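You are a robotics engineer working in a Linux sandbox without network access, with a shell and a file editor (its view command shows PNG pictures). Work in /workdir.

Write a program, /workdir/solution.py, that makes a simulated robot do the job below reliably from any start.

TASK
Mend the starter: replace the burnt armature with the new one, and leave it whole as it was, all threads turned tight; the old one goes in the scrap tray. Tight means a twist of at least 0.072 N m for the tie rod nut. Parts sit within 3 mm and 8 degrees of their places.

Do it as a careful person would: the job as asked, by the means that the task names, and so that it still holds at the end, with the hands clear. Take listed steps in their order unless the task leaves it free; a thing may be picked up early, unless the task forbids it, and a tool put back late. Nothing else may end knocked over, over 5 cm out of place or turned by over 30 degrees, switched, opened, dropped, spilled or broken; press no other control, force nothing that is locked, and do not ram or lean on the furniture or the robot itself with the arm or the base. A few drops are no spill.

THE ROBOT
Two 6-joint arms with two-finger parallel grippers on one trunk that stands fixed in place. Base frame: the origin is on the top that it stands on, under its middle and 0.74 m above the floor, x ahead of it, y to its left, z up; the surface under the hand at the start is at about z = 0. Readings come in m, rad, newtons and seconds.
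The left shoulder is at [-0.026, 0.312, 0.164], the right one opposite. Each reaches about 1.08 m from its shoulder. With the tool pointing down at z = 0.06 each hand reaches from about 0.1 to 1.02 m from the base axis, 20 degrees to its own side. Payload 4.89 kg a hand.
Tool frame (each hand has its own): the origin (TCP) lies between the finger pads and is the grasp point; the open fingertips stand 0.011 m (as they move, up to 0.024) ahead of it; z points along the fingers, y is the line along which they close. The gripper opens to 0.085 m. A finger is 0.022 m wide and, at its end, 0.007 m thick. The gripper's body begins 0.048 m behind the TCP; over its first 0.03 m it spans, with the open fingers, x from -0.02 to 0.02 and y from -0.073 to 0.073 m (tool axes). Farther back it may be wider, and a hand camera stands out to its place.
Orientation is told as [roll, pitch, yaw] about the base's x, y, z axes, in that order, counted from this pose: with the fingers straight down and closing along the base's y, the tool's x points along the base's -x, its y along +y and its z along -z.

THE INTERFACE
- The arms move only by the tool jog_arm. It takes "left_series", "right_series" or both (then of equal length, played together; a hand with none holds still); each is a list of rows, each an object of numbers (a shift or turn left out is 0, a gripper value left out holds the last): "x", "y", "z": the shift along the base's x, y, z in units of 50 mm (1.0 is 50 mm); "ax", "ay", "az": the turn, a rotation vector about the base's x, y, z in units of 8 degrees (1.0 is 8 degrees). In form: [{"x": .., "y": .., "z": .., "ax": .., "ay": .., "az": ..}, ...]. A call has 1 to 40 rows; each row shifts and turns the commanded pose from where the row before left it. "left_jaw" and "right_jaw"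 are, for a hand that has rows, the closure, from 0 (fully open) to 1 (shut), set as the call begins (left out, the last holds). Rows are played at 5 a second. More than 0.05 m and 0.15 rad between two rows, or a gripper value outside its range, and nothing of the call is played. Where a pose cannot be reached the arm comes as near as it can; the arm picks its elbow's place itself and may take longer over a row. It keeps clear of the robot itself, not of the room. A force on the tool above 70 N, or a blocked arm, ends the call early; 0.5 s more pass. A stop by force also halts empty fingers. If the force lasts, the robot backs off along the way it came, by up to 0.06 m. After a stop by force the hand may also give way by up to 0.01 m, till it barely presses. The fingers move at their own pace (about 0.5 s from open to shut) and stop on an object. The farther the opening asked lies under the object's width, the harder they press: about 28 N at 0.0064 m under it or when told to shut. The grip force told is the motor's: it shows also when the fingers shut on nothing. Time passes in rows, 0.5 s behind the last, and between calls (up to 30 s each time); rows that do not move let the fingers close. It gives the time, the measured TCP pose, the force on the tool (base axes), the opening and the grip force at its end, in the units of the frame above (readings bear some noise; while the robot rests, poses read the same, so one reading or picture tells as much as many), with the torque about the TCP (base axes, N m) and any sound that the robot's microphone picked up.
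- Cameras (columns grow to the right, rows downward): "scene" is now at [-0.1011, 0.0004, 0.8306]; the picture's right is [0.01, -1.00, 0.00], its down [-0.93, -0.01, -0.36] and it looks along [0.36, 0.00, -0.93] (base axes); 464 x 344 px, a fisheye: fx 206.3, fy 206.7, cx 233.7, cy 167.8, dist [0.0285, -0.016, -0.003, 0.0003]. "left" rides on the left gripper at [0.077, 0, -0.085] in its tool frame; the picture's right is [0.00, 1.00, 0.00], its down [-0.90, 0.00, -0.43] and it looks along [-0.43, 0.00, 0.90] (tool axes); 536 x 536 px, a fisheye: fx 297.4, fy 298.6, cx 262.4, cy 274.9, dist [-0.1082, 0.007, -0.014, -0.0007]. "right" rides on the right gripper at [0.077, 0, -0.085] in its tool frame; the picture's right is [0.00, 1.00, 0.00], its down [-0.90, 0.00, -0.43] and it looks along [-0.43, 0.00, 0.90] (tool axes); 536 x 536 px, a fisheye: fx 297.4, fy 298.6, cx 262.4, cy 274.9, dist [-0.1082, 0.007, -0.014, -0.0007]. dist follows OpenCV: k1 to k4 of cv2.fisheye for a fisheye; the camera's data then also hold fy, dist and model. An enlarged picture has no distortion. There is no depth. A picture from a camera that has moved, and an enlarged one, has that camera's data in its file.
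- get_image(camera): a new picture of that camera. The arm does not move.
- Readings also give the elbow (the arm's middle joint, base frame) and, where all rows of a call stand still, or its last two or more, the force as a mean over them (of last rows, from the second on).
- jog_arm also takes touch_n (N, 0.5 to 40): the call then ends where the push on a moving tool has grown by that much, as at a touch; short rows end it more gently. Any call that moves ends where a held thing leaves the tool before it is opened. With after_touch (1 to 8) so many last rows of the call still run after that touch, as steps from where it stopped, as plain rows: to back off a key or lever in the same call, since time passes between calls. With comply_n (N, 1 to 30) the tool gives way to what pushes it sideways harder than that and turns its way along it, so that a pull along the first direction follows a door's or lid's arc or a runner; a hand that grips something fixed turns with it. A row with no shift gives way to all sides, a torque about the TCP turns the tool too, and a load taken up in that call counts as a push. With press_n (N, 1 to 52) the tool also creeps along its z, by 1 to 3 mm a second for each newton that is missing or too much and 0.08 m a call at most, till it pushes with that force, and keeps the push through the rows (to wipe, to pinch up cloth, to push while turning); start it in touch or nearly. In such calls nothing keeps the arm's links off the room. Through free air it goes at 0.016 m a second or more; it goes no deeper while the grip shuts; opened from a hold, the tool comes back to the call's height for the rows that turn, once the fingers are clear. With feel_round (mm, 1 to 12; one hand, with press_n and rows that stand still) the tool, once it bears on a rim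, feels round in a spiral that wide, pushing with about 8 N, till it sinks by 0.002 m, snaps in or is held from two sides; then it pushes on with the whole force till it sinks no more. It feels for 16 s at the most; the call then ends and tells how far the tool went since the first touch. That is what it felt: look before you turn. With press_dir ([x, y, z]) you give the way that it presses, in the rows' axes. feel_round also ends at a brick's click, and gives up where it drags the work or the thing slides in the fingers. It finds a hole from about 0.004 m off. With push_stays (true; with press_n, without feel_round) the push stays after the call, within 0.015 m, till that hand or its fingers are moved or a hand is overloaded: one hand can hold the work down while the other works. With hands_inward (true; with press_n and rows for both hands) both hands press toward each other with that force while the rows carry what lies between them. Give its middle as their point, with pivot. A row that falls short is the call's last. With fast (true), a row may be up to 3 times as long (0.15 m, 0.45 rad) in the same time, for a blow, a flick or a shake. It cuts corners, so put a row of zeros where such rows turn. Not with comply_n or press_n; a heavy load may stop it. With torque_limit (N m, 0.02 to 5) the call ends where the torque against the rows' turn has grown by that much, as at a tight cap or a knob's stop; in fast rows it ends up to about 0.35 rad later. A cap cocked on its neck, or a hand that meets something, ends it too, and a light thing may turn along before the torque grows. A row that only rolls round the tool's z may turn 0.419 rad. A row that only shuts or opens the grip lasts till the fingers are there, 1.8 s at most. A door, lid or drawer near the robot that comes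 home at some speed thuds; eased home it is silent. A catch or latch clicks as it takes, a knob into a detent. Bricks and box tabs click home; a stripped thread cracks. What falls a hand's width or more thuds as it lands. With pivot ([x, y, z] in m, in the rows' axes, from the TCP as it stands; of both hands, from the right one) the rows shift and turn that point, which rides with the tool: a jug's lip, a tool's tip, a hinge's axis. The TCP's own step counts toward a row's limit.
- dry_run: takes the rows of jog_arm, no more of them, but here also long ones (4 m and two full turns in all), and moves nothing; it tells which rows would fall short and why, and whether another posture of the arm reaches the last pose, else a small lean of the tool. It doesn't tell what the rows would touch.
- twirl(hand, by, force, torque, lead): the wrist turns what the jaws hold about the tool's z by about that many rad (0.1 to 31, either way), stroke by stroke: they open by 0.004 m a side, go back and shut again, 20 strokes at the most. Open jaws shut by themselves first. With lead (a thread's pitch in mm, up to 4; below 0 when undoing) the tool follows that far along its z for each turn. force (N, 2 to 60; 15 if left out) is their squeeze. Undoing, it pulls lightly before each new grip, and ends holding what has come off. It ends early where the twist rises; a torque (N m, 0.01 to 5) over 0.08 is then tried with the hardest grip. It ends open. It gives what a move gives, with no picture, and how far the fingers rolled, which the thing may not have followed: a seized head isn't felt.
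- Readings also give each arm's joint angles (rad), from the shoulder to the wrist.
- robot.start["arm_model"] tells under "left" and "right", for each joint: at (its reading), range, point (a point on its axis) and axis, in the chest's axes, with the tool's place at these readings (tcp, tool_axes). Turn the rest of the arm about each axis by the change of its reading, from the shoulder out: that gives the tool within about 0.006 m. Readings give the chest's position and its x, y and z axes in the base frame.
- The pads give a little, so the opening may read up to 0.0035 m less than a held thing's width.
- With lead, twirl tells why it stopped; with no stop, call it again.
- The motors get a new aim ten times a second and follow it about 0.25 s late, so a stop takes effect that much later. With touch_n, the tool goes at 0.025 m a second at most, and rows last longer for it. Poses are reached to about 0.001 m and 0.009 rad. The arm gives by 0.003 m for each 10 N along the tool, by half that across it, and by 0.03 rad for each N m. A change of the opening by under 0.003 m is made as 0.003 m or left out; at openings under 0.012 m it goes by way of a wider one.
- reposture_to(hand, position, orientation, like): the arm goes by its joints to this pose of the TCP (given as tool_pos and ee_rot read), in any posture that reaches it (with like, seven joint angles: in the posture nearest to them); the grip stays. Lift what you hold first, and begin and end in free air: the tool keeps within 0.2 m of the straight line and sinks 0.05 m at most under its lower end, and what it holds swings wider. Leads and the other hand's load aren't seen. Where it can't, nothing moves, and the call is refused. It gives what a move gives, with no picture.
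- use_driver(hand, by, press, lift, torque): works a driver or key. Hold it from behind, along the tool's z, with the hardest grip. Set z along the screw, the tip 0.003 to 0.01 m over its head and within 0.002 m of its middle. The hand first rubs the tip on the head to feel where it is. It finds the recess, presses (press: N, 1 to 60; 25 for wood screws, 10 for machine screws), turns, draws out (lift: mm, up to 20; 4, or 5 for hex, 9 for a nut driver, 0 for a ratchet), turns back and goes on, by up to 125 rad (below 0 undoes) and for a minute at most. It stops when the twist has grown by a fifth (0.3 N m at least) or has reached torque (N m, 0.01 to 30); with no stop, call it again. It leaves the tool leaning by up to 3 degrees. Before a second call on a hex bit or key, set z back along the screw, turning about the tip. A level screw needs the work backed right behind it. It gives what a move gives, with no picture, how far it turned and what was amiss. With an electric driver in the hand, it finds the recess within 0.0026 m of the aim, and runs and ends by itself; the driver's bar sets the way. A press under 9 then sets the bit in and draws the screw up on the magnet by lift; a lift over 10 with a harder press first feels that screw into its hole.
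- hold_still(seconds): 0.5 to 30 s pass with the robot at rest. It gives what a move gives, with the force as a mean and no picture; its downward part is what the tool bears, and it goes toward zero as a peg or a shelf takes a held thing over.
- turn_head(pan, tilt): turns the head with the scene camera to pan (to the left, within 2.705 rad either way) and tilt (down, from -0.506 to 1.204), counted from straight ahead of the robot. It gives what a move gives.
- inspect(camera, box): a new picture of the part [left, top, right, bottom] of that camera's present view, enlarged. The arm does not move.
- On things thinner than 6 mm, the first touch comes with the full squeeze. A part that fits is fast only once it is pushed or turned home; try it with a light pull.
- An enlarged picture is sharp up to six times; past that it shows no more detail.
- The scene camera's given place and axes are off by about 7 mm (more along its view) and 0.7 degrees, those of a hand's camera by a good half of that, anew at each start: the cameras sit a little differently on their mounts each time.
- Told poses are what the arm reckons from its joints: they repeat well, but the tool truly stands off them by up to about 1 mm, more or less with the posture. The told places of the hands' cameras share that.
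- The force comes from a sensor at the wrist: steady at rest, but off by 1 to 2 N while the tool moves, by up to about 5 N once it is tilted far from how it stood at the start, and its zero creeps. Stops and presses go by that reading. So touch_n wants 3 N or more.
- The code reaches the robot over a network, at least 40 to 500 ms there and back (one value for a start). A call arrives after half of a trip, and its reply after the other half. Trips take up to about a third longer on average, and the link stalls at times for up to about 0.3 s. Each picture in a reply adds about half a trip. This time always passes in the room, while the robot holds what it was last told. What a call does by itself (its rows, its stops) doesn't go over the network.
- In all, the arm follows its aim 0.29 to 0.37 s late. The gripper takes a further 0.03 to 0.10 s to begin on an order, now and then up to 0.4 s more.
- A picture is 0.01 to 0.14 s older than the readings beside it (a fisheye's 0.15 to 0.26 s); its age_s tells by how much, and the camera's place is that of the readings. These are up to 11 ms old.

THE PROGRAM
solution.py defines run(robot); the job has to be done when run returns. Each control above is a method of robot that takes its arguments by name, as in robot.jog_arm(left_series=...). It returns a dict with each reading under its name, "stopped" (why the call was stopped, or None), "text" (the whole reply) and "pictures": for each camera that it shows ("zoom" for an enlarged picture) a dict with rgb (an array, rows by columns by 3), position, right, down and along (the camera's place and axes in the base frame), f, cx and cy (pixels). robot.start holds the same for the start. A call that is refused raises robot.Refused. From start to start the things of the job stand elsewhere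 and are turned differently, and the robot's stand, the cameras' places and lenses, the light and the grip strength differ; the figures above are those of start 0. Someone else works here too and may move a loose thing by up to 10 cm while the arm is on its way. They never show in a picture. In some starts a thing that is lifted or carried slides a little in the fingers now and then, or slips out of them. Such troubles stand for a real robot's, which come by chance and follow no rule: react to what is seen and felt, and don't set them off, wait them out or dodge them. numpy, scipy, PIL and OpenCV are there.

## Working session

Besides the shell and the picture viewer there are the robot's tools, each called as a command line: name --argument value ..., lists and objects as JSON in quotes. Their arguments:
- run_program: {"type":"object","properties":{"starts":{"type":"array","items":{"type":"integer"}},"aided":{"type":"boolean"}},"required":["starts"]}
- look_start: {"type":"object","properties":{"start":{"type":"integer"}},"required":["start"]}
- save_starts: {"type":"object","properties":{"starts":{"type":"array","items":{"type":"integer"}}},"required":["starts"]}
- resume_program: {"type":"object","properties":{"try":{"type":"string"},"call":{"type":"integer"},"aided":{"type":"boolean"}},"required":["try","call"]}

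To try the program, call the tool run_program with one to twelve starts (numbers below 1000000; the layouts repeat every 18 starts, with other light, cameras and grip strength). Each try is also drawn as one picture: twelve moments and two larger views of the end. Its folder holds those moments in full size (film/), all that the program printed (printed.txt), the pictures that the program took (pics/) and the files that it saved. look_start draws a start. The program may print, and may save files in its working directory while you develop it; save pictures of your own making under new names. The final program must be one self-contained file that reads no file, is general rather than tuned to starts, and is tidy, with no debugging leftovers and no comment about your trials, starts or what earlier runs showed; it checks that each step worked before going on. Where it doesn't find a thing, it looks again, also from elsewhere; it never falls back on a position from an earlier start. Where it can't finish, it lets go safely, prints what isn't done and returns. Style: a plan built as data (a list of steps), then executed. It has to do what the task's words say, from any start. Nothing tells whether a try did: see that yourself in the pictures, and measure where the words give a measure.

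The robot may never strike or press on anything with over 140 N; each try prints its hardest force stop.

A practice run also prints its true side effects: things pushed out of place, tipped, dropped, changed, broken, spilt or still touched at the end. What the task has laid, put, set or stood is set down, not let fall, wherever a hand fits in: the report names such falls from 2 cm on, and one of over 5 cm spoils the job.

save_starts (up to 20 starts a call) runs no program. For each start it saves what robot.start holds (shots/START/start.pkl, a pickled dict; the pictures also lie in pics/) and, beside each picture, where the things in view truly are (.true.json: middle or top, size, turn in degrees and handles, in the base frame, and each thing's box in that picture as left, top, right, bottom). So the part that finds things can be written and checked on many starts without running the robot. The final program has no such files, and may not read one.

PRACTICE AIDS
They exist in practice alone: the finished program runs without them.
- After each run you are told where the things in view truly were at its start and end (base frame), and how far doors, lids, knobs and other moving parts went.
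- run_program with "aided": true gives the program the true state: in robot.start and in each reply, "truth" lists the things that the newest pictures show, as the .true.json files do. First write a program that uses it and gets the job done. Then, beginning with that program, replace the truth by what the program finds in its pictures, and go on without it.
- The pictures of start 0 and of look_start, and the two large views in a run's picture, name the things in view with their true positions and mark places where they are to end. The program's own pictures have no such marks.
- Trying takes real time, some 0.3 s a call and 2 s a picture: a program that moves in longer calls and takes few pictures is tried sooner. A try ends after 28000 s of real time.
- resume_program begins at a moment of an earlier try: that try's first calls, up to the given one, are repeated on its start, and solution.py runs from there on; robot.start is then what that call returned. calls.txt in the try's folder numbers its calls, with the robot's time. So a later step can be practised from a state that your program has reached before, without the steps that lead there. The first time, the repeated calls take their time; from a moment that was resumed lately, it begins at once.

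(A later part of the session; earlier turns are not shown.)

```bash
cd /workdir; ls -la src dev; cat src/a_geom.py src/b_shapes.py
```

```text
dev:
total 52
drwxr-xr-x 2 agent agent 4096 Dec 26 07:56 .
drwxr-xr-x 8 agent agent 4096 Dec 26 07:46 ..
-rw-r--r-- 1 agent agent 4087 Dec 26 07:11 base.py
-rw-r--r-- 1 agent agent  800 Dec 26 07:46 cal1.py
-rw-r--r-- 1 agent agent 2098 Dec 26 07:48 cal2.py
-rw-r--r-- 1 agent agent 2561 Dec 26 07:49 cal3.py
-rw-r--r-- 1 agent agent 1168 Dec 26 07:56 col.py
-rw-r--r-- 1 agent agent  926 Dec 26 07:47 dims.py
-rw-r--r-- 1 agent agent 3298 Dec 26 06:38 kin.py
-rw-r--r-- 1 agent agent 1482 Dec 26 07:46 load.py
-rw-r--r-- 1 agent agent  583 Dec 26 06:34 mont.py
-rw-r--r-- 1 agent agent  904 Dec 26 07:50 prof.py
-rw-r--r-- 1 agent agent  906 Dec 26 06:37 top.py

src:
total 56
drwxr-xr-x 2 agent agent  4096 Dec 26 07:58 .
drwxr-xr-x 8 agent agent  4096 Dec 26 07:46 ..
-rw-r--r-- 1 agent agent  2122 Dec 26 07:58 a_geom.py
-rw-r--r-- 1 agent agent  4958 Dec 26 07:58 b_shapes.py
-rw-r--r-- 1 agent agent  8429 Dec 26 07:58 c_view.py
-rw-r--r-- 1 agent agent  6575 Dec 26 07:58 d_arm.py
-rw-r--r-- 1 agent agent 12519 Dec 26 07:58 e_job.py
"""Mend the starter: swap its burnt armature for the new one and close it up tight.

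Frames are 4x4 matrices. A part's frame has its origin under its middle and z up its axis, and the
jaws close along its y. A hand's frame sits at the TCP, with z up while the fingers point down.
Lengths are in metres. The job itself is PLAN, at the end of the file.
"""
from dataclasses import dataclass
from itertools import product

import cv2
import numpy as np
from numpy.linalg import inv, norm
from scipy.ndimage import binary_dilation, distance_transform_edt, label, map_coordinates
from scipy.spatial.transform import Rotation

UP = np.array([0.0, 0.0, 1.0])
QUARTER, HALF, FULL = np.pi / 2, np.pi, 2 * np.pi


class Trouble(Exception):
    """Something did not work out; the step is tried again from what is seen then."""


# ---------------------------------------------------------------- frames

def frame(place=(), yaw=0.0, pitch=0.0, roll=0.0):
    pose = np.eye(4)
    pose[:3, :3] = Rotation.from_euler('xyz', [roll, pitch, yaw]).as_matrix()
    pose[:len(place), 3] = place
    return pose


def shift(x=0.0, y=0.0, z=0.0):
    pose = np.eye(4)
    pose[:3, 3] = x, y, z
    return pose


def nudge(six):
    """The frame for a shift and a rotation vector."""
    pose = shift(*six[:3])
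    pose[:3, :3] = Rotation.from_rotvec(six[3:]).as_matrix()
    return pose


def apply(pose, points):
    return np.asarray(points, float) @ pose[:3, :3].T + pose[:3, 3]


def yaw_of(pose):
    return np.arctan2(-pose[0, 1], pose[1, 1])


def lean_of(pose):
    return np.arccos(np.clip(pose[2, 2], -1, 1))


def wrap(angle, period=FULL):
    return (angle + period / 2) % period - period / 2


def apart(a, b):
    """The level distance between two frames."""
    return norm(a[:2, 3] - b[:2, 3])


def spread(reach, step):
    """Evenly spaced values from -reach to reach, with 0 among them."""
    return np.arange(-round(reach / step), round(reach / step) + 1) * step


def around(count):
    """That many points on the unit circle."""
    angle = np.arange(count) * FULL / count
    return np.c_[np.cos(angle), np.sin(angle)]


# ---------------------------------------------------------------- what the things look like
# An outline is a table of edge points: each row holds a point, its tangent and the way it faces.

SPACING = 0.001


def rim(circles, z, side=0, top=0):
    """The level, convex edge round some circles (x, y, radius) at height z.

    With `side` 1 it shows only where it faces the camera, with -1 only where it faces away;
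    `top` lets it show from above as well.
    """
    cloud = np.vstack([(x, y) + radius * around(96) for x, y, radius in circles])
    hull = cv2.convexHull((cloud * 1000).astype(np.float32))[:, 0].astype(float) / 1000
    legs = np.roll(hull, -1, 0) - hull
    length = norm(legs, axis=1)
    ends = np.cumsum(length)
    count = round(ends[-1] / SPACING)
    run = (np.arange(count) + 0.5) * ends[-1] / count
    leg = np.searchsorted(ends, run)
    along = legs[leg] / length[leg, None]
    points = hull[leg] + along * (run - ends[leg] + length[leg])[:, None]
    ones = np.ones(count)
    return np.c_[points, z * ones, along, 0 * ones, side * along[:, 1], -side * along[:, 0], top * ones]


def circle(radius, z, x=0.0, **showing):
    return rim([(x, 0, radius)], z, **showing)


def box(length, width, z, radius=0.0):
    return rim([(a * (length / 2 - radius), b * (width / 2 - radius), radius) for a in (1, -1) for b in (1, -1)], z)


def flanks(radius, low, high, hidden=0.0):
    """The two sides of an upright cylinder, seen from along x; `hidden` hides them from above."""
    return np.array([(0, y, z, 0, 0, 1, x, 0, -hidden)
                     for x in (1, -1) for y in (radius, -radius) for z in np.arange(low, high, SPACING)])


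def moved(outline, pose):
    turn = pose[:3, :3].T
    return np.c_[apply(pose, outline[:, :3]), outline[:, 3:6] @ turn, outline[:, 6:] @ turn]


ROD, ROD_TOP = 0.039, 0.141
ROD_END = circle(0.003, ROD_TOP)
BASE_PLATE = box(0.1284, 0.1044, 0.010, 0.008)
CASE_RIM = np.vstack([circle(0.028, 0.0975), circle(0.0255, 0.0975)])


@dataclass(eq=False)
class Thing:
    """Something on the bench, and what is known of where it is."""
    name: str
    outline: np.ndarray
    radius: float
    height: float
    period: float               # the turn that brings it onto itself; 0 if it is round
    colour: str = None          # by which it can be picked out from afar
    pose: np.ndarray = None

    @property
    def middle(self):
        return apply(self.pose, UP * self.height / 2)

    @property
    def lying(self):
        return lean_of(self.pose) > 1


@dataclass(eq=False)
class Part(Thing):
    """A part of the starter."""
    seat: np.ndarray = None     # its place in the starter's frame
    entry: float = 0.0          # the height of its foot just before it meets its guides
    rise: float = 0.0           # how far over the seat it comes to rest by itself
    grip: float = 0.0           # the height on it where the pads take it
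    width: float = 0.0          # what the jaws read on it
    opening: float = 0.0
    place: str = 'starter'      # 'starter', 'bench', 'hand', 'tray' or 'lost'


def nut(name, x):
    corners = [(*corner, 0) for corner in 0.012 / np.sqrt(3) * around(6)]
    outline = np.vstack([rim(corners, 0.012), circle(0.0038, 0.012), circle(0.0074, 0.0012, side=1, top=0.1)])
    return Part(name, outline, 0.008, 0.012, FULL / 6, seat=shift(x, 0, 0.128), entry=0.143, rise=0.0065,
                grip=0.008, width=0.012, opening=0.026)


def end_cover():
    plate = [(0, 0, 0.0287), (ROD, 0, 0.0092), (-ROD, 0, 0.0092)]
    outline = np.vstack([rim(plate, 0.0222, side=-1, top=0.05), rim(plate, 0.0145, side=1, top=-0.05),
                         circle(0.0111, 0.027), circle(0.0038, 0.023, ROD), circle(0.0038, 0.023, -ROD)])
    return Part('end cover', outline, 0.049, 0.027, HALF, seat=shift(z=0.105), entry=0.129,
                grip=0.010, width=0.058, opening=0.085)


def brush_plate():
    brushes = [moved(box(0.008, 0.008, 0.012), frame(yaw=(k + 0.5) * QUARTER) @ shift(0.019)) for k in range(4)]
    outline = np.vstack([circle(0.0282, 0.012), circle(0.0242, 0.012), *brushes])
    return Part('brush plate', outline, 0.028, 0.012, QUARTER, seat=shift(z=0.093), entry=0.115,
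                grip=0.007, width=0.056, opening=0.076)


def armature(name, **known):
    outline = np.vstack([circle(0.0037, 0.1075, side=1, top=2), circle(0.011, 0.097, side=1, top=2),
                         circle(0.02, 0.0665, side=1, top=0.3), circle(0.02, 0.032, side=1, top=-0.1),
                         flanks(0.011, 0.078, 0.097), flanks(0.02, 0.033, 0.066),
                         flanks(0.005, 0.001, 0.022, hidden=1.5)])
    return Part(name, outline, 0.02, 0.108, 0, seat=shift(z=0.013), entry=0.072,
                grip=0.092, width=0.022, opening=0.04, **known)


def scrap_tray():
    outline = np.vstack([box(0.16, 0.13, 0.04, 0.014), box(0.152, 0.122, 0.04, 0.01)])
    return Thing('scrap tray', outline, 0.1, 0.04, HALF, 'red')
```

```bash
cd /workdir; cat src/c_view.py src/d_arm.py
```

```text
# ---------------------------------------------------------------- pictures

# Bounds on how much redder and how much yellower than the bench's wood a colour is.
COLOURS = {'wood': ((-0.07, -0.14), (0.08, 0.2)), 'blue': ((-2, -2), (-0.3, -0.55)),
           'red': ((0.55, -0.8), (3, -0.1)), 'copper': ((0.2, 0), (1, 1.5)), 'pale': ((-0.3, -0.6), (-0.09, -0.2))}
CELL = 0.004
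GROUND = np.stack(np.meshgrid(np.arange(0, 0.75, CELL), np.arange(-0.85, 0.25, CELL), indexing='ij'), -1)


class View:
    """One picture with its camera; `mount` corrects the camera's told place."""

    def __init__(self, picture, mount=np.zeros(6)):
        self.picture, self.mount = picture, mount
        self.rgb = np.asarray(picture['rgb'], np.float32)
        self.told = shift(*picture['position'])
        self.told[:3, :3] = np.transpose([picture[axis] for axis in ('right', 'down', 'along')])

    @property
    def camera(self):
        return self.told @ nudge(self.mount)

    def project(self, points):
        camera, lens = self.camera, self.picture
        x, y, z = np.moveaxis((points - camera[:3, 3]) @ camera[:3, :3], -1, 0)
        if lens.get('model') == 'fisheye':
            radius = np.hypot(x, y) + 1e-12
            angle = np.minimum(np.arctan2(radius, z), 1.25)
            scale = angle * np.polyval([*lens['dist'][::-1], 1], angle ** 2) / radius
        else:
            scale = 1 / np.maximum(z, 1e-3)
        return np.stack([lens['cx'] + lens['f'] * scale * x, lens['cy'] + lens.get('fy', lens['f']) * scale * y], -1)

    def pixel(self, point):
        """The size of one pixel at that point."""
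        return abs((point - self.camera[:3, 3]) @ self.camera[:3, 2]) / self.picture['f']

    def frame_round(self, points):
        """The square [left, top, right, bottom] of this picture that holds the points."""
        at, size = self.project(points), np.array(self.rgb.shape[1::-1]) - 1
        side = np.clip(np.ptp(at, axis=0).max(), size.min() / 6, size.min())
        corner = np.clip((at.min(0) + at.max(0) - side) / 2, 0, size - side)
        return [int(v) for v in (*corner, *(corner.astype(int) + int(side)))]

    def ground(self, colour, z=0.0):
        """Which cells of GROUND, raised to height z, show that colour."""
        red, green, blue = np.moveaxis(np.log(cv2.blur(self.rgb, (3, 3)) + 8), -1, 0)
        tint = np.dstack([red - green, green - blue])
        woody = np.all(abs(tint - (0.18, 0.36)) < (0.1, 0.18), -1)
        tint -= np.median(tint[woody], 0) if woody.any() else (0.18, 0.36)
        low, high = COLOURS[colour]
        mask = np.all((tint > low) & (tint < high), -1).astype(np.uint8)
        at = self.project(np.dstack([GROUND, np.full(GROUND.shape[:2], z)])).astype(np.float32)
        return cv2.remap(mask, at, None, cv2.INTER_NEAREST) > 0

    def patch(self, colour, z):
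        """The middle of the largest patch of that colour that stands on wood, or None."""
        mask, wood = self.ground(colour, z), self.ground('wood', z)
        if colour != 'red':
            mask &= ~binary_dilation(self.ground('red', z), iterations=3)
        patches, count = label(mask)
        best, middle = 3.0, None
        for cells in (patches == k for k in range(1, count + 1)):
            if cells.sum() > best:
                worth = cells.sum() * wood[binary_dilation(cells, iterations=8) & ~cells].mean()
                if worth > best:
                    best, middle = worth, (GROUND[cells].min(0) + GROUND[cells].max(0)) / 2
        return middle

    def edges(self, outline, pose):
        """Which of the outline's points show, where they lie in the picture, and their normals."""
        outline = moved(outline, pose)
        points, sight = outline[:, :3], self.camera[:3, 3] - outline[:, :3]
        at = self.project(points)
        shown = np.sum(outline[:, 6:] * sight, 1) >= 0
        shown &= abs(np.sum(outline[:, 3:6] * sight, 1)) < 0.94 * norm(sight, axis=1)
        shown &= np.all((at > 4) & (at < np.array(self.rgb.shape[1::-1]) - 5), 1)
        tangent = self.project(points + 1e-4 * outline[:, 3:6]) - at
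        return shown, at, tangent[:, ::-1] * [1, -1] / (norm(tangent, axis=1)[:, None] + 1e-12)

    def edge_field(self, blur):
        """Per pixel, the doubled angle of the edge there, as a vector of length 0 to 1."""
        image = cv2.GaussianBlur(np.log(self.rgb + 25), (0, 0), blur)
        gx, gy = (cv2.Sobel(image, -1, *axes) * blur / 8 for axes in ((1, 0), (0, 1)))
        strength = np.sum(gx ** 2 + gy ** 2, -1) + 0.05 ** 2
        return np.dstack([np.sum(gx ** 2 - gy ** 2, -1), np.sum(2 * gx * gy, -1)]) / strength[..., None]

    def nearest_edges(self, at, normal, reach):
        """How far along each normal the clearest edge lies, and how clear it is (0 to 1)."""
        steps = spread(reach + 1.5, 0.5)
        line = at[:, None] + steps[:, None] * normal[:, None]
        image = cv2.GaussianBlur(self.rgb, (0, 0), 0.9)
        colour = np.dstack([map_coordinates(image[..., c], [line[..., 1], line[..., 0]], order=1, mode='nearest')
                            for c in range(3)])
        slope = norm(colour[:, 4:] - colour[:, :-4], axis=-1) / (colour.mean((1, 2))[:, None] + 25)
        left, middle, right = slope[:, :-2], slope[:, 1:-1], slope[:, 2:]
        where = steps[3:-3] + 0.25 * (right - left) / np.maximum(2 * middle - left - right, 1e-9)
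        clear = np.where((middle > left) & (middle >= right), middle ** 2 / (middle ** 2 + 0.15 ** 2), 0)
        best = np.arange(len(at)), np.argmax(clear * np.exp(-(steps[3:-3] / reach) ** 2), 1)
        return np.where(clear[best] > 0, where[best], 0), clear[best]


def search(view, outline, poses, radius, step, allowed=None):
    """Slide the outline level from each of the poses; the best pose and its score (0 to 1)."""
    field = view.edge_field(max(1.0, 0.6 * step / view.pixel(apply(poses[0], outline[:, :3]).mean(0))))
    line = spread(radius, step)
    grid = np.array([(x, y, 0) for x, y in product(line, line) if np.hypot(x, y) <= radius + step / 2])
    if allowed:
        grid = grid[allowed(poses[0][:2, 3] + grid[:, :2])]
    outline = outline[::max(1, round(step / SPACING))]
    best, best_score = poses[0], 0.0
    for pose in poses:
        shown, _, normal = view.edges(outline, pose)
        if shown.sum() < 8 or not len(grid):
            continue
        nx, ny = normal[shown].T
        doubled = np.c_[nx ** 2 - ny ** 2, 2 * nx * ny]
        points = apply(pose, outline[shown, :3])
        for slides in np.array_split(grid, 1 + len(grid) // 2000):
            at = view.project(points + slides[:, None]).astype(np.float32)
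            scores = np.mean(np.sum(cv2.remap(field, at, None, cv2.INTER_LINEAR) * doubled, -1), -1)
            if scores.max() > best_score:
                best, best_score = shift(*slides[scores.argmax()]) @ pose, float(scores.max())
    return best, best_score


def refine(views, outline, pose, give, mount_give=(0,) * 6, reaches=(4, 3, 2, 1.5, 1.5)):
    """Pull the outline onto the edges in the views, by robust least squares.

    `give` and `mount_give` say how far the pose and the views' mount may be off, axis by axis.
    """
    give = np.r_[give, mount_give]
    free, mount = np.flatnonzero(give), views[0].mount
    unit = np.eye(len(free))

    def placed(change):
        full = np.zeros(12)
        full[free] = change * give[free]
        for each in views:
            each.mount = mount + full[6:]
        return pose @ nudge(full[:6])

    change = np.zeros(len(free))
    for reach in reaches:
        rows = []
        for view in views:
            shown, at, normal = view.edges(outline, placed(change))
            at, normal, points = at[shown], normal[shown], outline[shown, :3]
            if shown.any():
                found = view.nearest_edges(at, normal, reach)
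                moves = [view.project(apply(placed(change + 1e-3 * axis), points)) - at for axis in unit]
                rows.append((1e3 * np.sum(moves * normal[None], -1).T, *found))
        if not rows:
            break
        slope, gap, clear = map(np.concatenate, zip(*rows))
        step = np.zeros(len(free))
        for _ in range(6):
            weight = clear / (1 + ((gap - slope @ step) / (0.35 * reach)) ** 2) ** 2 / 4
            step = np.linalg.solve(slope.T * weight @ slope + unit, slope.T * weight @ gap - change)
        change = change + step
    return placed(change)


# ---------------------------------------------------------------- the arms

PAD = 0.0185        # from the TCP down to where the pads take things
TIPS = 0.024        # from the TCP down to the fingertips
STRETCH = 0.811     # the farthest that the wrist is taken from the shoulder
# Balls (x, y, z, radius) round the fingers, the gripper's body and the camera, in the hand's frame.
HAND_BALLS = np.array([(0, y * side, z, radius) for side in (1, -1)
                       for y, z, radius in ((0.03, -0.005, 0.015), (0.052, 0.03, 0.021), (0.052, 0.065, 0.021))]
                      + [(0, 0, 0.11, 0.042), (0, 0, 0.17, 0.042), (-0.075, 0, 0.1, 0.028)])


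class Arm:
    """One arm with its gripper and its camera."""

    def __init__(self, robot, side, way_to_rest):
        self.robot, self.side, self.way_to_rest = robot, side, way_to_rest
        self.sign = 1 if side == 'right' else -1
        self.shoulder = np.array([0.06, -0.42 * self.sign, 0.164])
        self.reading = robot.start
        self.whole_view = View(robot.start['pictures'][side])
        self.lens = inv(self.pose) @ self.whole_view.told
        self.mount = None

    def do(self, control, **arguments):
        """Call a control of the robot; why it stopped early, if it did."""
        self.reading = getattr(self.robot, control)(**arguments)
        return self.reading['stopped']

    def read(self, name):
        return self.reading[f'{self.side}_{name}']

    @property
    def pose(self):
        return frame(self.read('tool_pos'), *self.read('ee_rot')[::-1])

    def swing(self, pose):
        """The angle of the arm's plane with the hand at that pose."""
        x, y, _ = apply(pose, 0.242 * UP) - self.shoulder
        return np.arctan2(y, x) - self.sign * np.arcsin(min(1.0, 0.134 / np.hypot(x, y)))

    def wrist_turn(self, pose):
        """How far the wrist's last joint is from the middle of its range, anticlockwise from above."""
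        return wrap(yaw_of(pose) - self.swing(pose))

    def links(self, pose):
        """Balls round the arm's links with the hand at that pose, or None if that is out of reach."""
        wrist, swing = apply(pose, 0.242 * UP), self.swing(pose)
        out = np.array([np.cos(swing), np.sin(swing), 0])
        across = np.cross(UP, out)
        bend = np.cross(across, pose[:3, 2])
        knuckle = wrist - 0.1 * bend / norm(bend)
        ahead, up = (knuckle - self.shoulder) @ out, knuckle[2] - self.shoulder[2]
        span = np.hypot(ahead, up)
        if not 0.15 < span < STRETCH or norm((wrist - self.shoulder)[:2]) < 0.16:
            return None
        slope = np.arctan2(up, ahead) + np.arccos((0.425 ** 2 + span ** 2 - 0.392 ** 2) / (0.85 * span))
        elbow = self.shoulder + 0.425 * (np.cos(slope) * out + np.sin(slope) * UP)
        inward = self.sign * across
        limbs = [(self.shoulder, self.shoulder + 0.158 * inward, 0.06),
                 (self.shoulder + 0.138 * inward, elbow + 0.138 * inward, 0.05),
                 (elbow, elbow + 0.147 * inward, 0.06), (elbow, knuckle - 0.127 * inward, 0.04),
                 (knuckle - 0.147 * inward, knuckle, 0.042), (knuckle, wrist, 0.045)]
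        return np.array([np.c_[np.linspace(a, b, 8), np.full(8, radius)] for a, b, radius in limbs])

    def within_reach(self, pose):
        """That pose, drawn toward the shoulder as far as it takes to reach it."""
        toward = (self.shoulder - pose[:3, 3]) * (1, 1, 0)
        for distance in np.arange(0, 0.15, 0.005):
            nearer = shift(*toward * distance / norm(toward)) @ pose
            if self.links(nearer) is not None:
                return nearer
        return pose

    def coordinates(self, pose):
        """Place, yaw, pitch and roll, with the yaw unwound as the wrist has to turn."""
        roll, pitch, yaw = Rotation.from_matrix(pose[:3, :3]).as_euler('xyz')
        return np.r_[pose[:3, 3], self.swing(pose) + wrap(yaw - self.swing(pose)), pitch, roll]

    def move(self, *goals, stride=0.04, opening=None, **options):
        """Go straight through the goals; whether a touch or anything else stopped the arm."""
        rows, pose = [], self.pose
        for goal in goals:
            start, end = self.coordinates(pose), self.coordinates(goal)
            count = int(max(norm(end[:3] - start[:3]) / stride, norm(end[3:] - start[3:]) / 0.13)) + 1
            for values in np.linspace(start, end, count + 1)[1:]:
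                before, pose = pose, frame(values[:3], *values[3:])
                turn = Rotation.from_matrix(pose[:3, :3] @ before[:3, :3].T).as_rotvec()
                row = np.r_[(pose - before)[:3, 3] / 0.05, turn / np.radians(8)]
                rows.append(dict(zip(('x', 'y', 'z', 'ax', 'ay', 'az'), row.tolist())))
        if opening is not None:
            options[f'{self.side}_jaw'] = 1 - opening / 0.085
        for first in range(0, len(rows), 40):
            if self.do('jog_arm', **{f'{self.side}_series': rows[first:first + 40]}, **options):
                return True
        return False

    def go(self, goal, **options):
        """A move that has to arrive."""
        if self.move(goal, **options) or norm((self.pose - goal)[:3, 3]) > 0.006:
            raise Trouble(f'the {self.side} arm did not get through: {self.reading["stopped"] or "out of reach"}')

    def line_up(self, goal, point):
        """Go to the goal, and correct until that point of the hand's frame is right over its place."""
        for _ in range(5):
            if norm((apply(self.pose, point) - apply(goal, point))[:2]) < 0.0003:
                return
            self.go(goal)

    def jaws(self, opening):
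        self.do('jog_arm', **{f'{self.side}_series': [{}] * 3, f'{self.side}_jaw': 1 - opening / 0.085})

    def twist(self):
        """The mean torque on the wrist about the vertical."""
        readings = []
        for _ in range(4):
            self.do('hold_still', seconds=0.5)
            readings.append(self.read('moment')[2])
        return np.mean(readings)

    def picture(self, middle, radius, height=0.0):
        """An enlarged picture of an upright cylinder round that point."""
        self.do('hold_still', seconds=0.5)
        self.whole_view.told = self.pose @ self.lens
        mount = self.whole_view.mount = np.zeros(6) if self.mount is None else self.mount
        points = np.array([middle + (*radius * way, z) for way in around(12) for z in (-height / 2, height / 2)])
        reply = self.robot.inspect(camera=self.side, box=self.whole_view.frame_round(points))
        return View(reply['pictures']['zoom'], mount)
```

```bash
cd /workdir; cat src/e_job.py; cat dev/load.py
```

```text
# ---------------------------------------------------------------- the work place

CRUISE = ROD_TOP + 0.016    # nothing that the hand carries goes across lower than this
ROOM = 0.02                 # a gap that counts as ample
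SURE = 0.3                  # the score from which an outline counts as seen
TIGHT = 0.12                # N m; well over the 0.072 asked for, and less than the jaws can hold
LEANS = np.radians([0, 10, -10, 20, -20, 30, -30])
YAWS = np.arange(8) * FULL / 8


class Bench:
    """The robot at its bench: what it knows of the things there, and how it gets about and looks."""

    def __init__(self, robot):
        self.robot = robot
        self.arms = [Arm(robot, 'left', [shift(0.35, 0.15, 0.4)]),
                     Arm(robot, 'right', [shift(0.33, -0.33, 0.65), frame((0.13, -0.12, 0.69), 0.9)])]
        self.arm = self.worker = self.held = self.hold = self.wood = None
        self.wall, self.front = -np.inf, np.inf
        parts = [nut('first nut', ROD), nut('second nut', -ROD), end_cover(), brush_plate(),
                 armature('burnt armature'), armature('new armature', colour='copper', place='bench')]
        self.parts = {part.name: part for part in parts}
        self.starter = Thing('starter', self.starter_outline(), 0.06, ROD_TOP, HALF, 'blue')
        self.tray = scrap_tray()

    def starter_outline(self):
        """The starter as it looks from above with the parts that are on it now."""
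        on = {name: part for name, part in self.parts.items() if part.place == 'starter'}
        top = on.get('end cover') or on.get('brush plate')
        return np.vstack([BASE_PLATE, moved(top.outline, top.seat) if top else CASE_RIM,
                          *(moved(ROD_END, shift(x)) for x in (ROD, -ROD))])

    # -- keeping clear

    def posts(self):
        """Upright cylinders (x, y, radius, height) round what stands on the bench."""
        posts = [(0, 0, 0.06, 0.8), (*self.starter.pose[:2, 3], 0.03, 0.132)]
        posts += [(*apply(self.starter.pose, (x, 0, 0))[:2], 0.01, ROD_TOP) for x in (ROD, -ROD)]
        posts += [(*part.middle[:2], 0.054, 0.04) if part.lying else (*part.middle[:2], part.radius, part.height)
                  for part in self.parts.values() if part.place == 'bench' and part.pose is not None]
        return np.array(posts)

    def gap(self, arm, pose, at=None):
        """The least gap round the arm, up to ROOM; the hand may come close to what stands `at` a point."""
        links = arm.links(pose)
        if links is None or abs(arm.wrist_turn(pose)) > 2.9:
            return -1.0
        hand = np.c_[apply(pose, HAND_BALLS[:, :3]), HAND_BALLS[:, 3]]
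        posts = self.posts()
        others = posts if at is None else posts[norm(posts[:, :2] - at[:2], axis=1) > 0.045]
        gaps = [ROOM]
        for balls, things in ((links.reshape(-1, 4), posts), (hand, others)):
            x, y, z, radius = balls.T[..., None]
            beside = np.hypot(x - things[:, 0], y - things[:, 1]) - things[:, 2]
            gaps += [np.min(np.hypot(beside.clip(0), (z - things[:, 3]).clip(0)) - radius),
                     np.min(y - radius - self.wall), np.min(0.9 * (self.front + 0.5 * z - x) - radius)]
        own = np.vstack([*links[:2], *(other.links(other.way_to_rest[-1])[:, ::2].reshape(-1, 4)
                                       for other in self.arms if other is not arm)])
        gaps.append(np.min(norm(hand[:, None, :3] - own[:, :3], axis=-1) - hand[:, 3:] - own[:, 3]))
        return min(gaps)

    def above(self, arm, pose, hang=None):
        """The pose raised until what hangs from the hand is at cruising height."""
        hang = hang or (self.held.grip + PAD if self.held else TIPS)
        return arm.within_reach(shift(z=max(0.0, CRUISE + hang - pose[2, 3])) @ pose)

    def rate(self, arm, pose, at=None, hang=None):
        """How good a goal is for the hand: room on the way down first, then little lean and turning."""
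        top = self.above(arm, pose, hang)
        room = min(self.gap(arm, shift(*share * (top - pose)[:3, 3]) @ pose, at) for share in (0, 0.4, 1))
        turning = abs(arm.wrist_turn(pose) - arm.wrist_turn(arm.pose))
        return room - 0.012 * lean_of(pose) - 0.0004 * turning

    def best(self, poses, what, at=None, hang=None):
        """The best of these goals for the working hand."""
        rates = [self.rate(self.arm, pose, at, hang) for pose in poses]
        if max(rates) < -0.005:
            raise Trouble(f'the {self.arm.side} arm has no room to {what}')
        return poses[int(np.argmax(rates))]

    def travel(self, goal, opening=None):
        """Up, across at cruising height and down to the goal."""
        arm = self.arm
        for stop in self.above(arm, arm.pose), self.above(arm, goal), goal:
            if opening is not None or not np.allclose(stop, arm.pose, atol=0.002):
                arm.go(stop, opening=opening, stride=0.03 if self.held else 0.04)
                opening = None

    def use(self, arm):
        """Send the working arm to rest and bring out the other, or none."""
        if arm is self.arm:
            return
        if self.arm:
            self.arm.go(self.above(self.arm, self.arm.pose, hang=0.12))
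            for stop in self.arm.way_to_rest:
                self.arm.go(stop)
        self.arm = arm
        if arm:
            for stop in arm.way_to_rest[-2::-1]:
                arm.go(stop)
            if arm.mount is None:
                self.calibrate()

    # -- looking

    def overview(self):
        """The bench from the head camera, with both arms out of the way."""
        arm = self.arm
        self.use(None)
        self.robot.turn_head(pan=-0.6, tilt=1.1)
        whole = View(self.robot.get_image(camera='scene')['pictures']['scene'])
        area = np.array(list(product((0.05, 0.6), (-0.72, 0.1), [0])))
        view = View(self.robot.inspect(camera='scene', box=whole.frame_round(area))['pictures']['zoom'])
        self.use(arm)
        return view

    def look(self, point, radius, height=0.0, distance=0.0, yaws=YAWS):
        """A picture with the camera as straight over that point as the arm allows."""
        level = max(self.above(self.arm, np.eye(4))[2, 3] + 0.005, distance)
        poses = [frame(point[:2], yaw, lean) @ shift(0.08, 0, level / np.cos(lean) + 0.08 * np.tan(max(lean, 0)))
                 for yaw, lean in product(yaws, LEANS)]
        self.travel(self.best(poses, 'look there'))
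        return self.arm.picture(point, radius, height)

    def stances(self, thing, centre, step):
        """All the ways in which the thing may stand at that place."""
        if thing.period:
            turns = np.linspace(-0.5, 0.5, 2 + int(thing.period * thing.radius / step / 1.5)) * thing.period
            return [frame(centre[:2], yaw_of(thing.pose) + turn) for turn in turns]
        lying = [frame((*centre[:2], thing.radius), yaw, QUARTER) @ shift(z=-thing.height / 2)
                 for yaw in np.arange(0, FULL, step / 0.03)]
        return [frame((*centre[:2], z), yaw_of(self.arm.pose)) for z in (0, 0.006)] + lying

    def match(self, view, thing, pose, radius=0.004, lifts=(0.0,), turn=0.06):
        """The pose near the given one at which the thing's outline fits the picture, and its score."""
        if not thing.period and lean_of(pose) < 1:
            turns = [yaw_of(self.arm.pose) - yaw_of(pose)]
        else:
            turns = spread(turn, 0.001 / thing.radius if thing.period else 0.02)
        middle = shift(*apply(pose, UP * thing.height / 2))
        poses = [middle @ frame(UP * lift, yaw) @ inv(middle) @ pose for yaw, lift in product(turns, lifts)]
        return search(view, thing.outline, poses, radius, 0.0007)

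    def hunt(self, thing, attempt):
        """A wide look for a thing that is not where it was; later attempts look from elsewhere."""
        if thing.colour and attempt == 2 and not self.held:
            self.spot(self.overview(), thing)
        centre = thing.middle
        if attempt > 2:
            centre = centre + (*0.16 * around(4)[attempt % 4], 0)
        view = self.look(centre * (1, 1, 0), 0.19, distance=0.27)
        radius, step = 0.16, max(0.001, min(0.003, thing.radius / 12))
        if thing.colour:
            if not self.spot(view, thing):
                return
            centre, radius = thing.middle, 0.05
        pose, score = search(view, thing.outline, self.stances(thing, centre, step), radius, step,
                             lambda places: self.vacant(places, thing))
        if score > SURE:
            thing.pose = pose

    def vacant(self, places, thing):
        """Which of the places are not known to be taken by something else."""
        others = [other for other in (self.starter, *self.parts.values())
                  if other is not thing and other.pose is not None and getattr(other, 'place', 'bench') == 'bench']
        return np.all([norm(places - other.middle[:2], axis=1) > other.radius + 0.004 for other in others]
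                      + [places[:, 0] < self.front], 0)

    def spot(self, view, thing):
        """Place a thing roughly by its colour; whether it shows."""
        middle = view.patch(thing.colour, {'blue': 0.01, 'red': 0.025, 'copper': 0.055}[thing.colour])
        if middle is not None:
            thing.pose = frame(middle, QUARTER if thing.pose is None else yaw_of(thing.pose))
        return middle is not None

    def find(self, thing):
        """See from above exactly where a thing stands on the bench; the picture."""
        if thing is self.starter:
            thing.outline = self.starter_outline()
        for attempt in range(7):
            if attempt:
                self.hunt(thing, attempt)
            yaws = yaw_of(thing.pose) + (np.array([0, HALF]) if thing is self.starter else YAWS)
            view = self.look(thing.middle, max(0.045, thing.radius + 0.012, 0.065 * thing.lying), thing.height, yaws=yaws)
            pose, score = self.match(view, thing, thing.pose, 0.008, turn=min(0.1 + 0.003 / thing.radius, 0.55))
            if score > SURE:
                level = (0, 0.002, 0.002, 0.05, 0, 0) if lean_of(pose) > 1 else (0.002, 0.002, 0, 0, 0, 0.05)
                thing.pose = refine([view], thing.outline, pose, level)
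                return view
        raise Trouble(f'the {thing.name} is not to be seen')

    def calibrate(self):
        """Learn how the working hand's camera sits, by looking at the starter from all round."""
        arm, starter = self.arm, self.starter
        starter.outline = self.starter_outline()
        view = self.look(starter.middle, 0.12, starter.height, distance=0.27)
        stances = [shift(z=z) @ pose for pose in self.stances(starter, starter.middle, 0.003) for z in spread(0.01, 0.01)]
        rough, score = search(view, starter.outline, stances, 0.04, 0.003)
        if score < SURE:
            raise Trouble('the starter is not to be seen')
        starter.pose = frame(rough[:2, 3], yaw_of(rough))
        views, rows, tops = [], [], []
        for turn, offsets in zip((0, 0, 1, 2, 2, 3), ([0.08], [0], [0.08, 0.04, 0], [0], [0.08, 0.04], [0.08, 0.04, 0])):
            poses = [starter.pose @ frame(yaw=turn * QUARTER) @ shift(x, 0, 0.19) for x in offsets]
            poses = [pose for pose in poses if self.gap(arm, pose) > 0.01]
            if not poses:
                continue
            self.travel(poses[0], opening=0.085)
            view = arm.picture(starter.middle, 0.075, starter.height)
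            pose, _ = search(view, starter.outline, [shift(z=z) @ starter.pose for z in spread(0.02, 0.004)], 0.024, 0.002)
            pose, score = self.match(view, starter, pose, 0.003, spread(0.004, 0.001))
            if score > SURE:
                pose = refine([view], starter.outline, pose, (0.002,) * 3 + (0.01, 0.01, 0.03))
                views.append(view)
                rows.append(np.c_[np.eye(3)[:, :2], -view.told[:3, :3]])
                tops.append(apply(pose, 0.13 * UP) - 0.13 * UP)
        if len(views) < 3:
            raise Trouble('the starter does not show clearly enough to set up the camera')
        solution = np.linalg.lstsq(np.vstack(rows), np.concatenate(tops), rcond=None)[0]
        views[0].mount = np.r_[solution[2:], 0, 0, 0]
        pose = refine(views, starter.outline, frame(solution[:2], yaw_of(pose)), (0.005, 0.005, 0, 0.001, 0.001, 0.03),
                      (0.004,) * 3 + (0.01,) * 3, reaches=(8, 6, 4, 3, 2, 1.5, 1.5))
        arm.mount, starter.pose = views[0].mount, pose
import sys,json,glob,os,numpy as np,cv2
from PIL import Image
_src=''.join(open(f).read() for f in sorted(glob.glob('/workdir/src/[a-y]_*.py')))
exec(compile(_src,'sol','exec'),globals())
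def pic(path):
    d=json.load(open(path[:-4]+'.json')); d['rgb']=np.array(Image.open(path).convert('RGB')); return d
def pics(run,pat='*zoom.png'): return sorted(glob.glob(f'/workdir/runs/{run}/pics/{pat}'))
def draw(view,items,scale=1,im=None):
    im=cv2.resize(np.clip(view.rgb,0,255).astype(np.uint8),None,fx=scale,fy=scale,interpolation=cv2.INTER_CUBIC)
    for o,p in items:
        sh,at,n=view.edges(o,p)
        for u,v in at[sh]: cv2.circle(im,(int(round(((u+.5)*scale-.5)*16)),int(round(((v+.5)*scale-.5)*16))),10,(0,255,0),-1,cv2.LINE_AA,4)
    return im
def sheet(ims,cols,out='/tmp/m.png',size=None):
    if size: ims=[cv2.resize(i,(size,size*i.shape[0]//i.shape[1]),interpolation=cv2.INTER_AREA) for i in ims]
    h=max(i.shape[0] for i in ims); w=max(i.shape[1] for i in ims)
    W=np.zeros((h*((len(ims)+cols-1)//cols),w*cols,3),np.uint8)
    for k,i in enumerate(ims): W[h*(k//cols):h*(k//cols)+i.shape[0],w*(k%cols):w*(k%cols)+i.shape[1]]=i
    Image.fromarray(W).save(out)
SS=[(.355,-.235),(.305,-.285),(.355,-.235),(.305,-.235),(.255,-.385),(.355,-.385),(.355,-.235),(.255,-.235),(.355,-.285),(.305,-.285),(.255,-.385),(.255,-.385),(.255,-.235),(.355,-.235),(.355,-.235),(.255,-.385),(.305,-.435),(.255,-.235)]
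np.set_printoptions(precision=2,suppress=True,linewidth=200)
```

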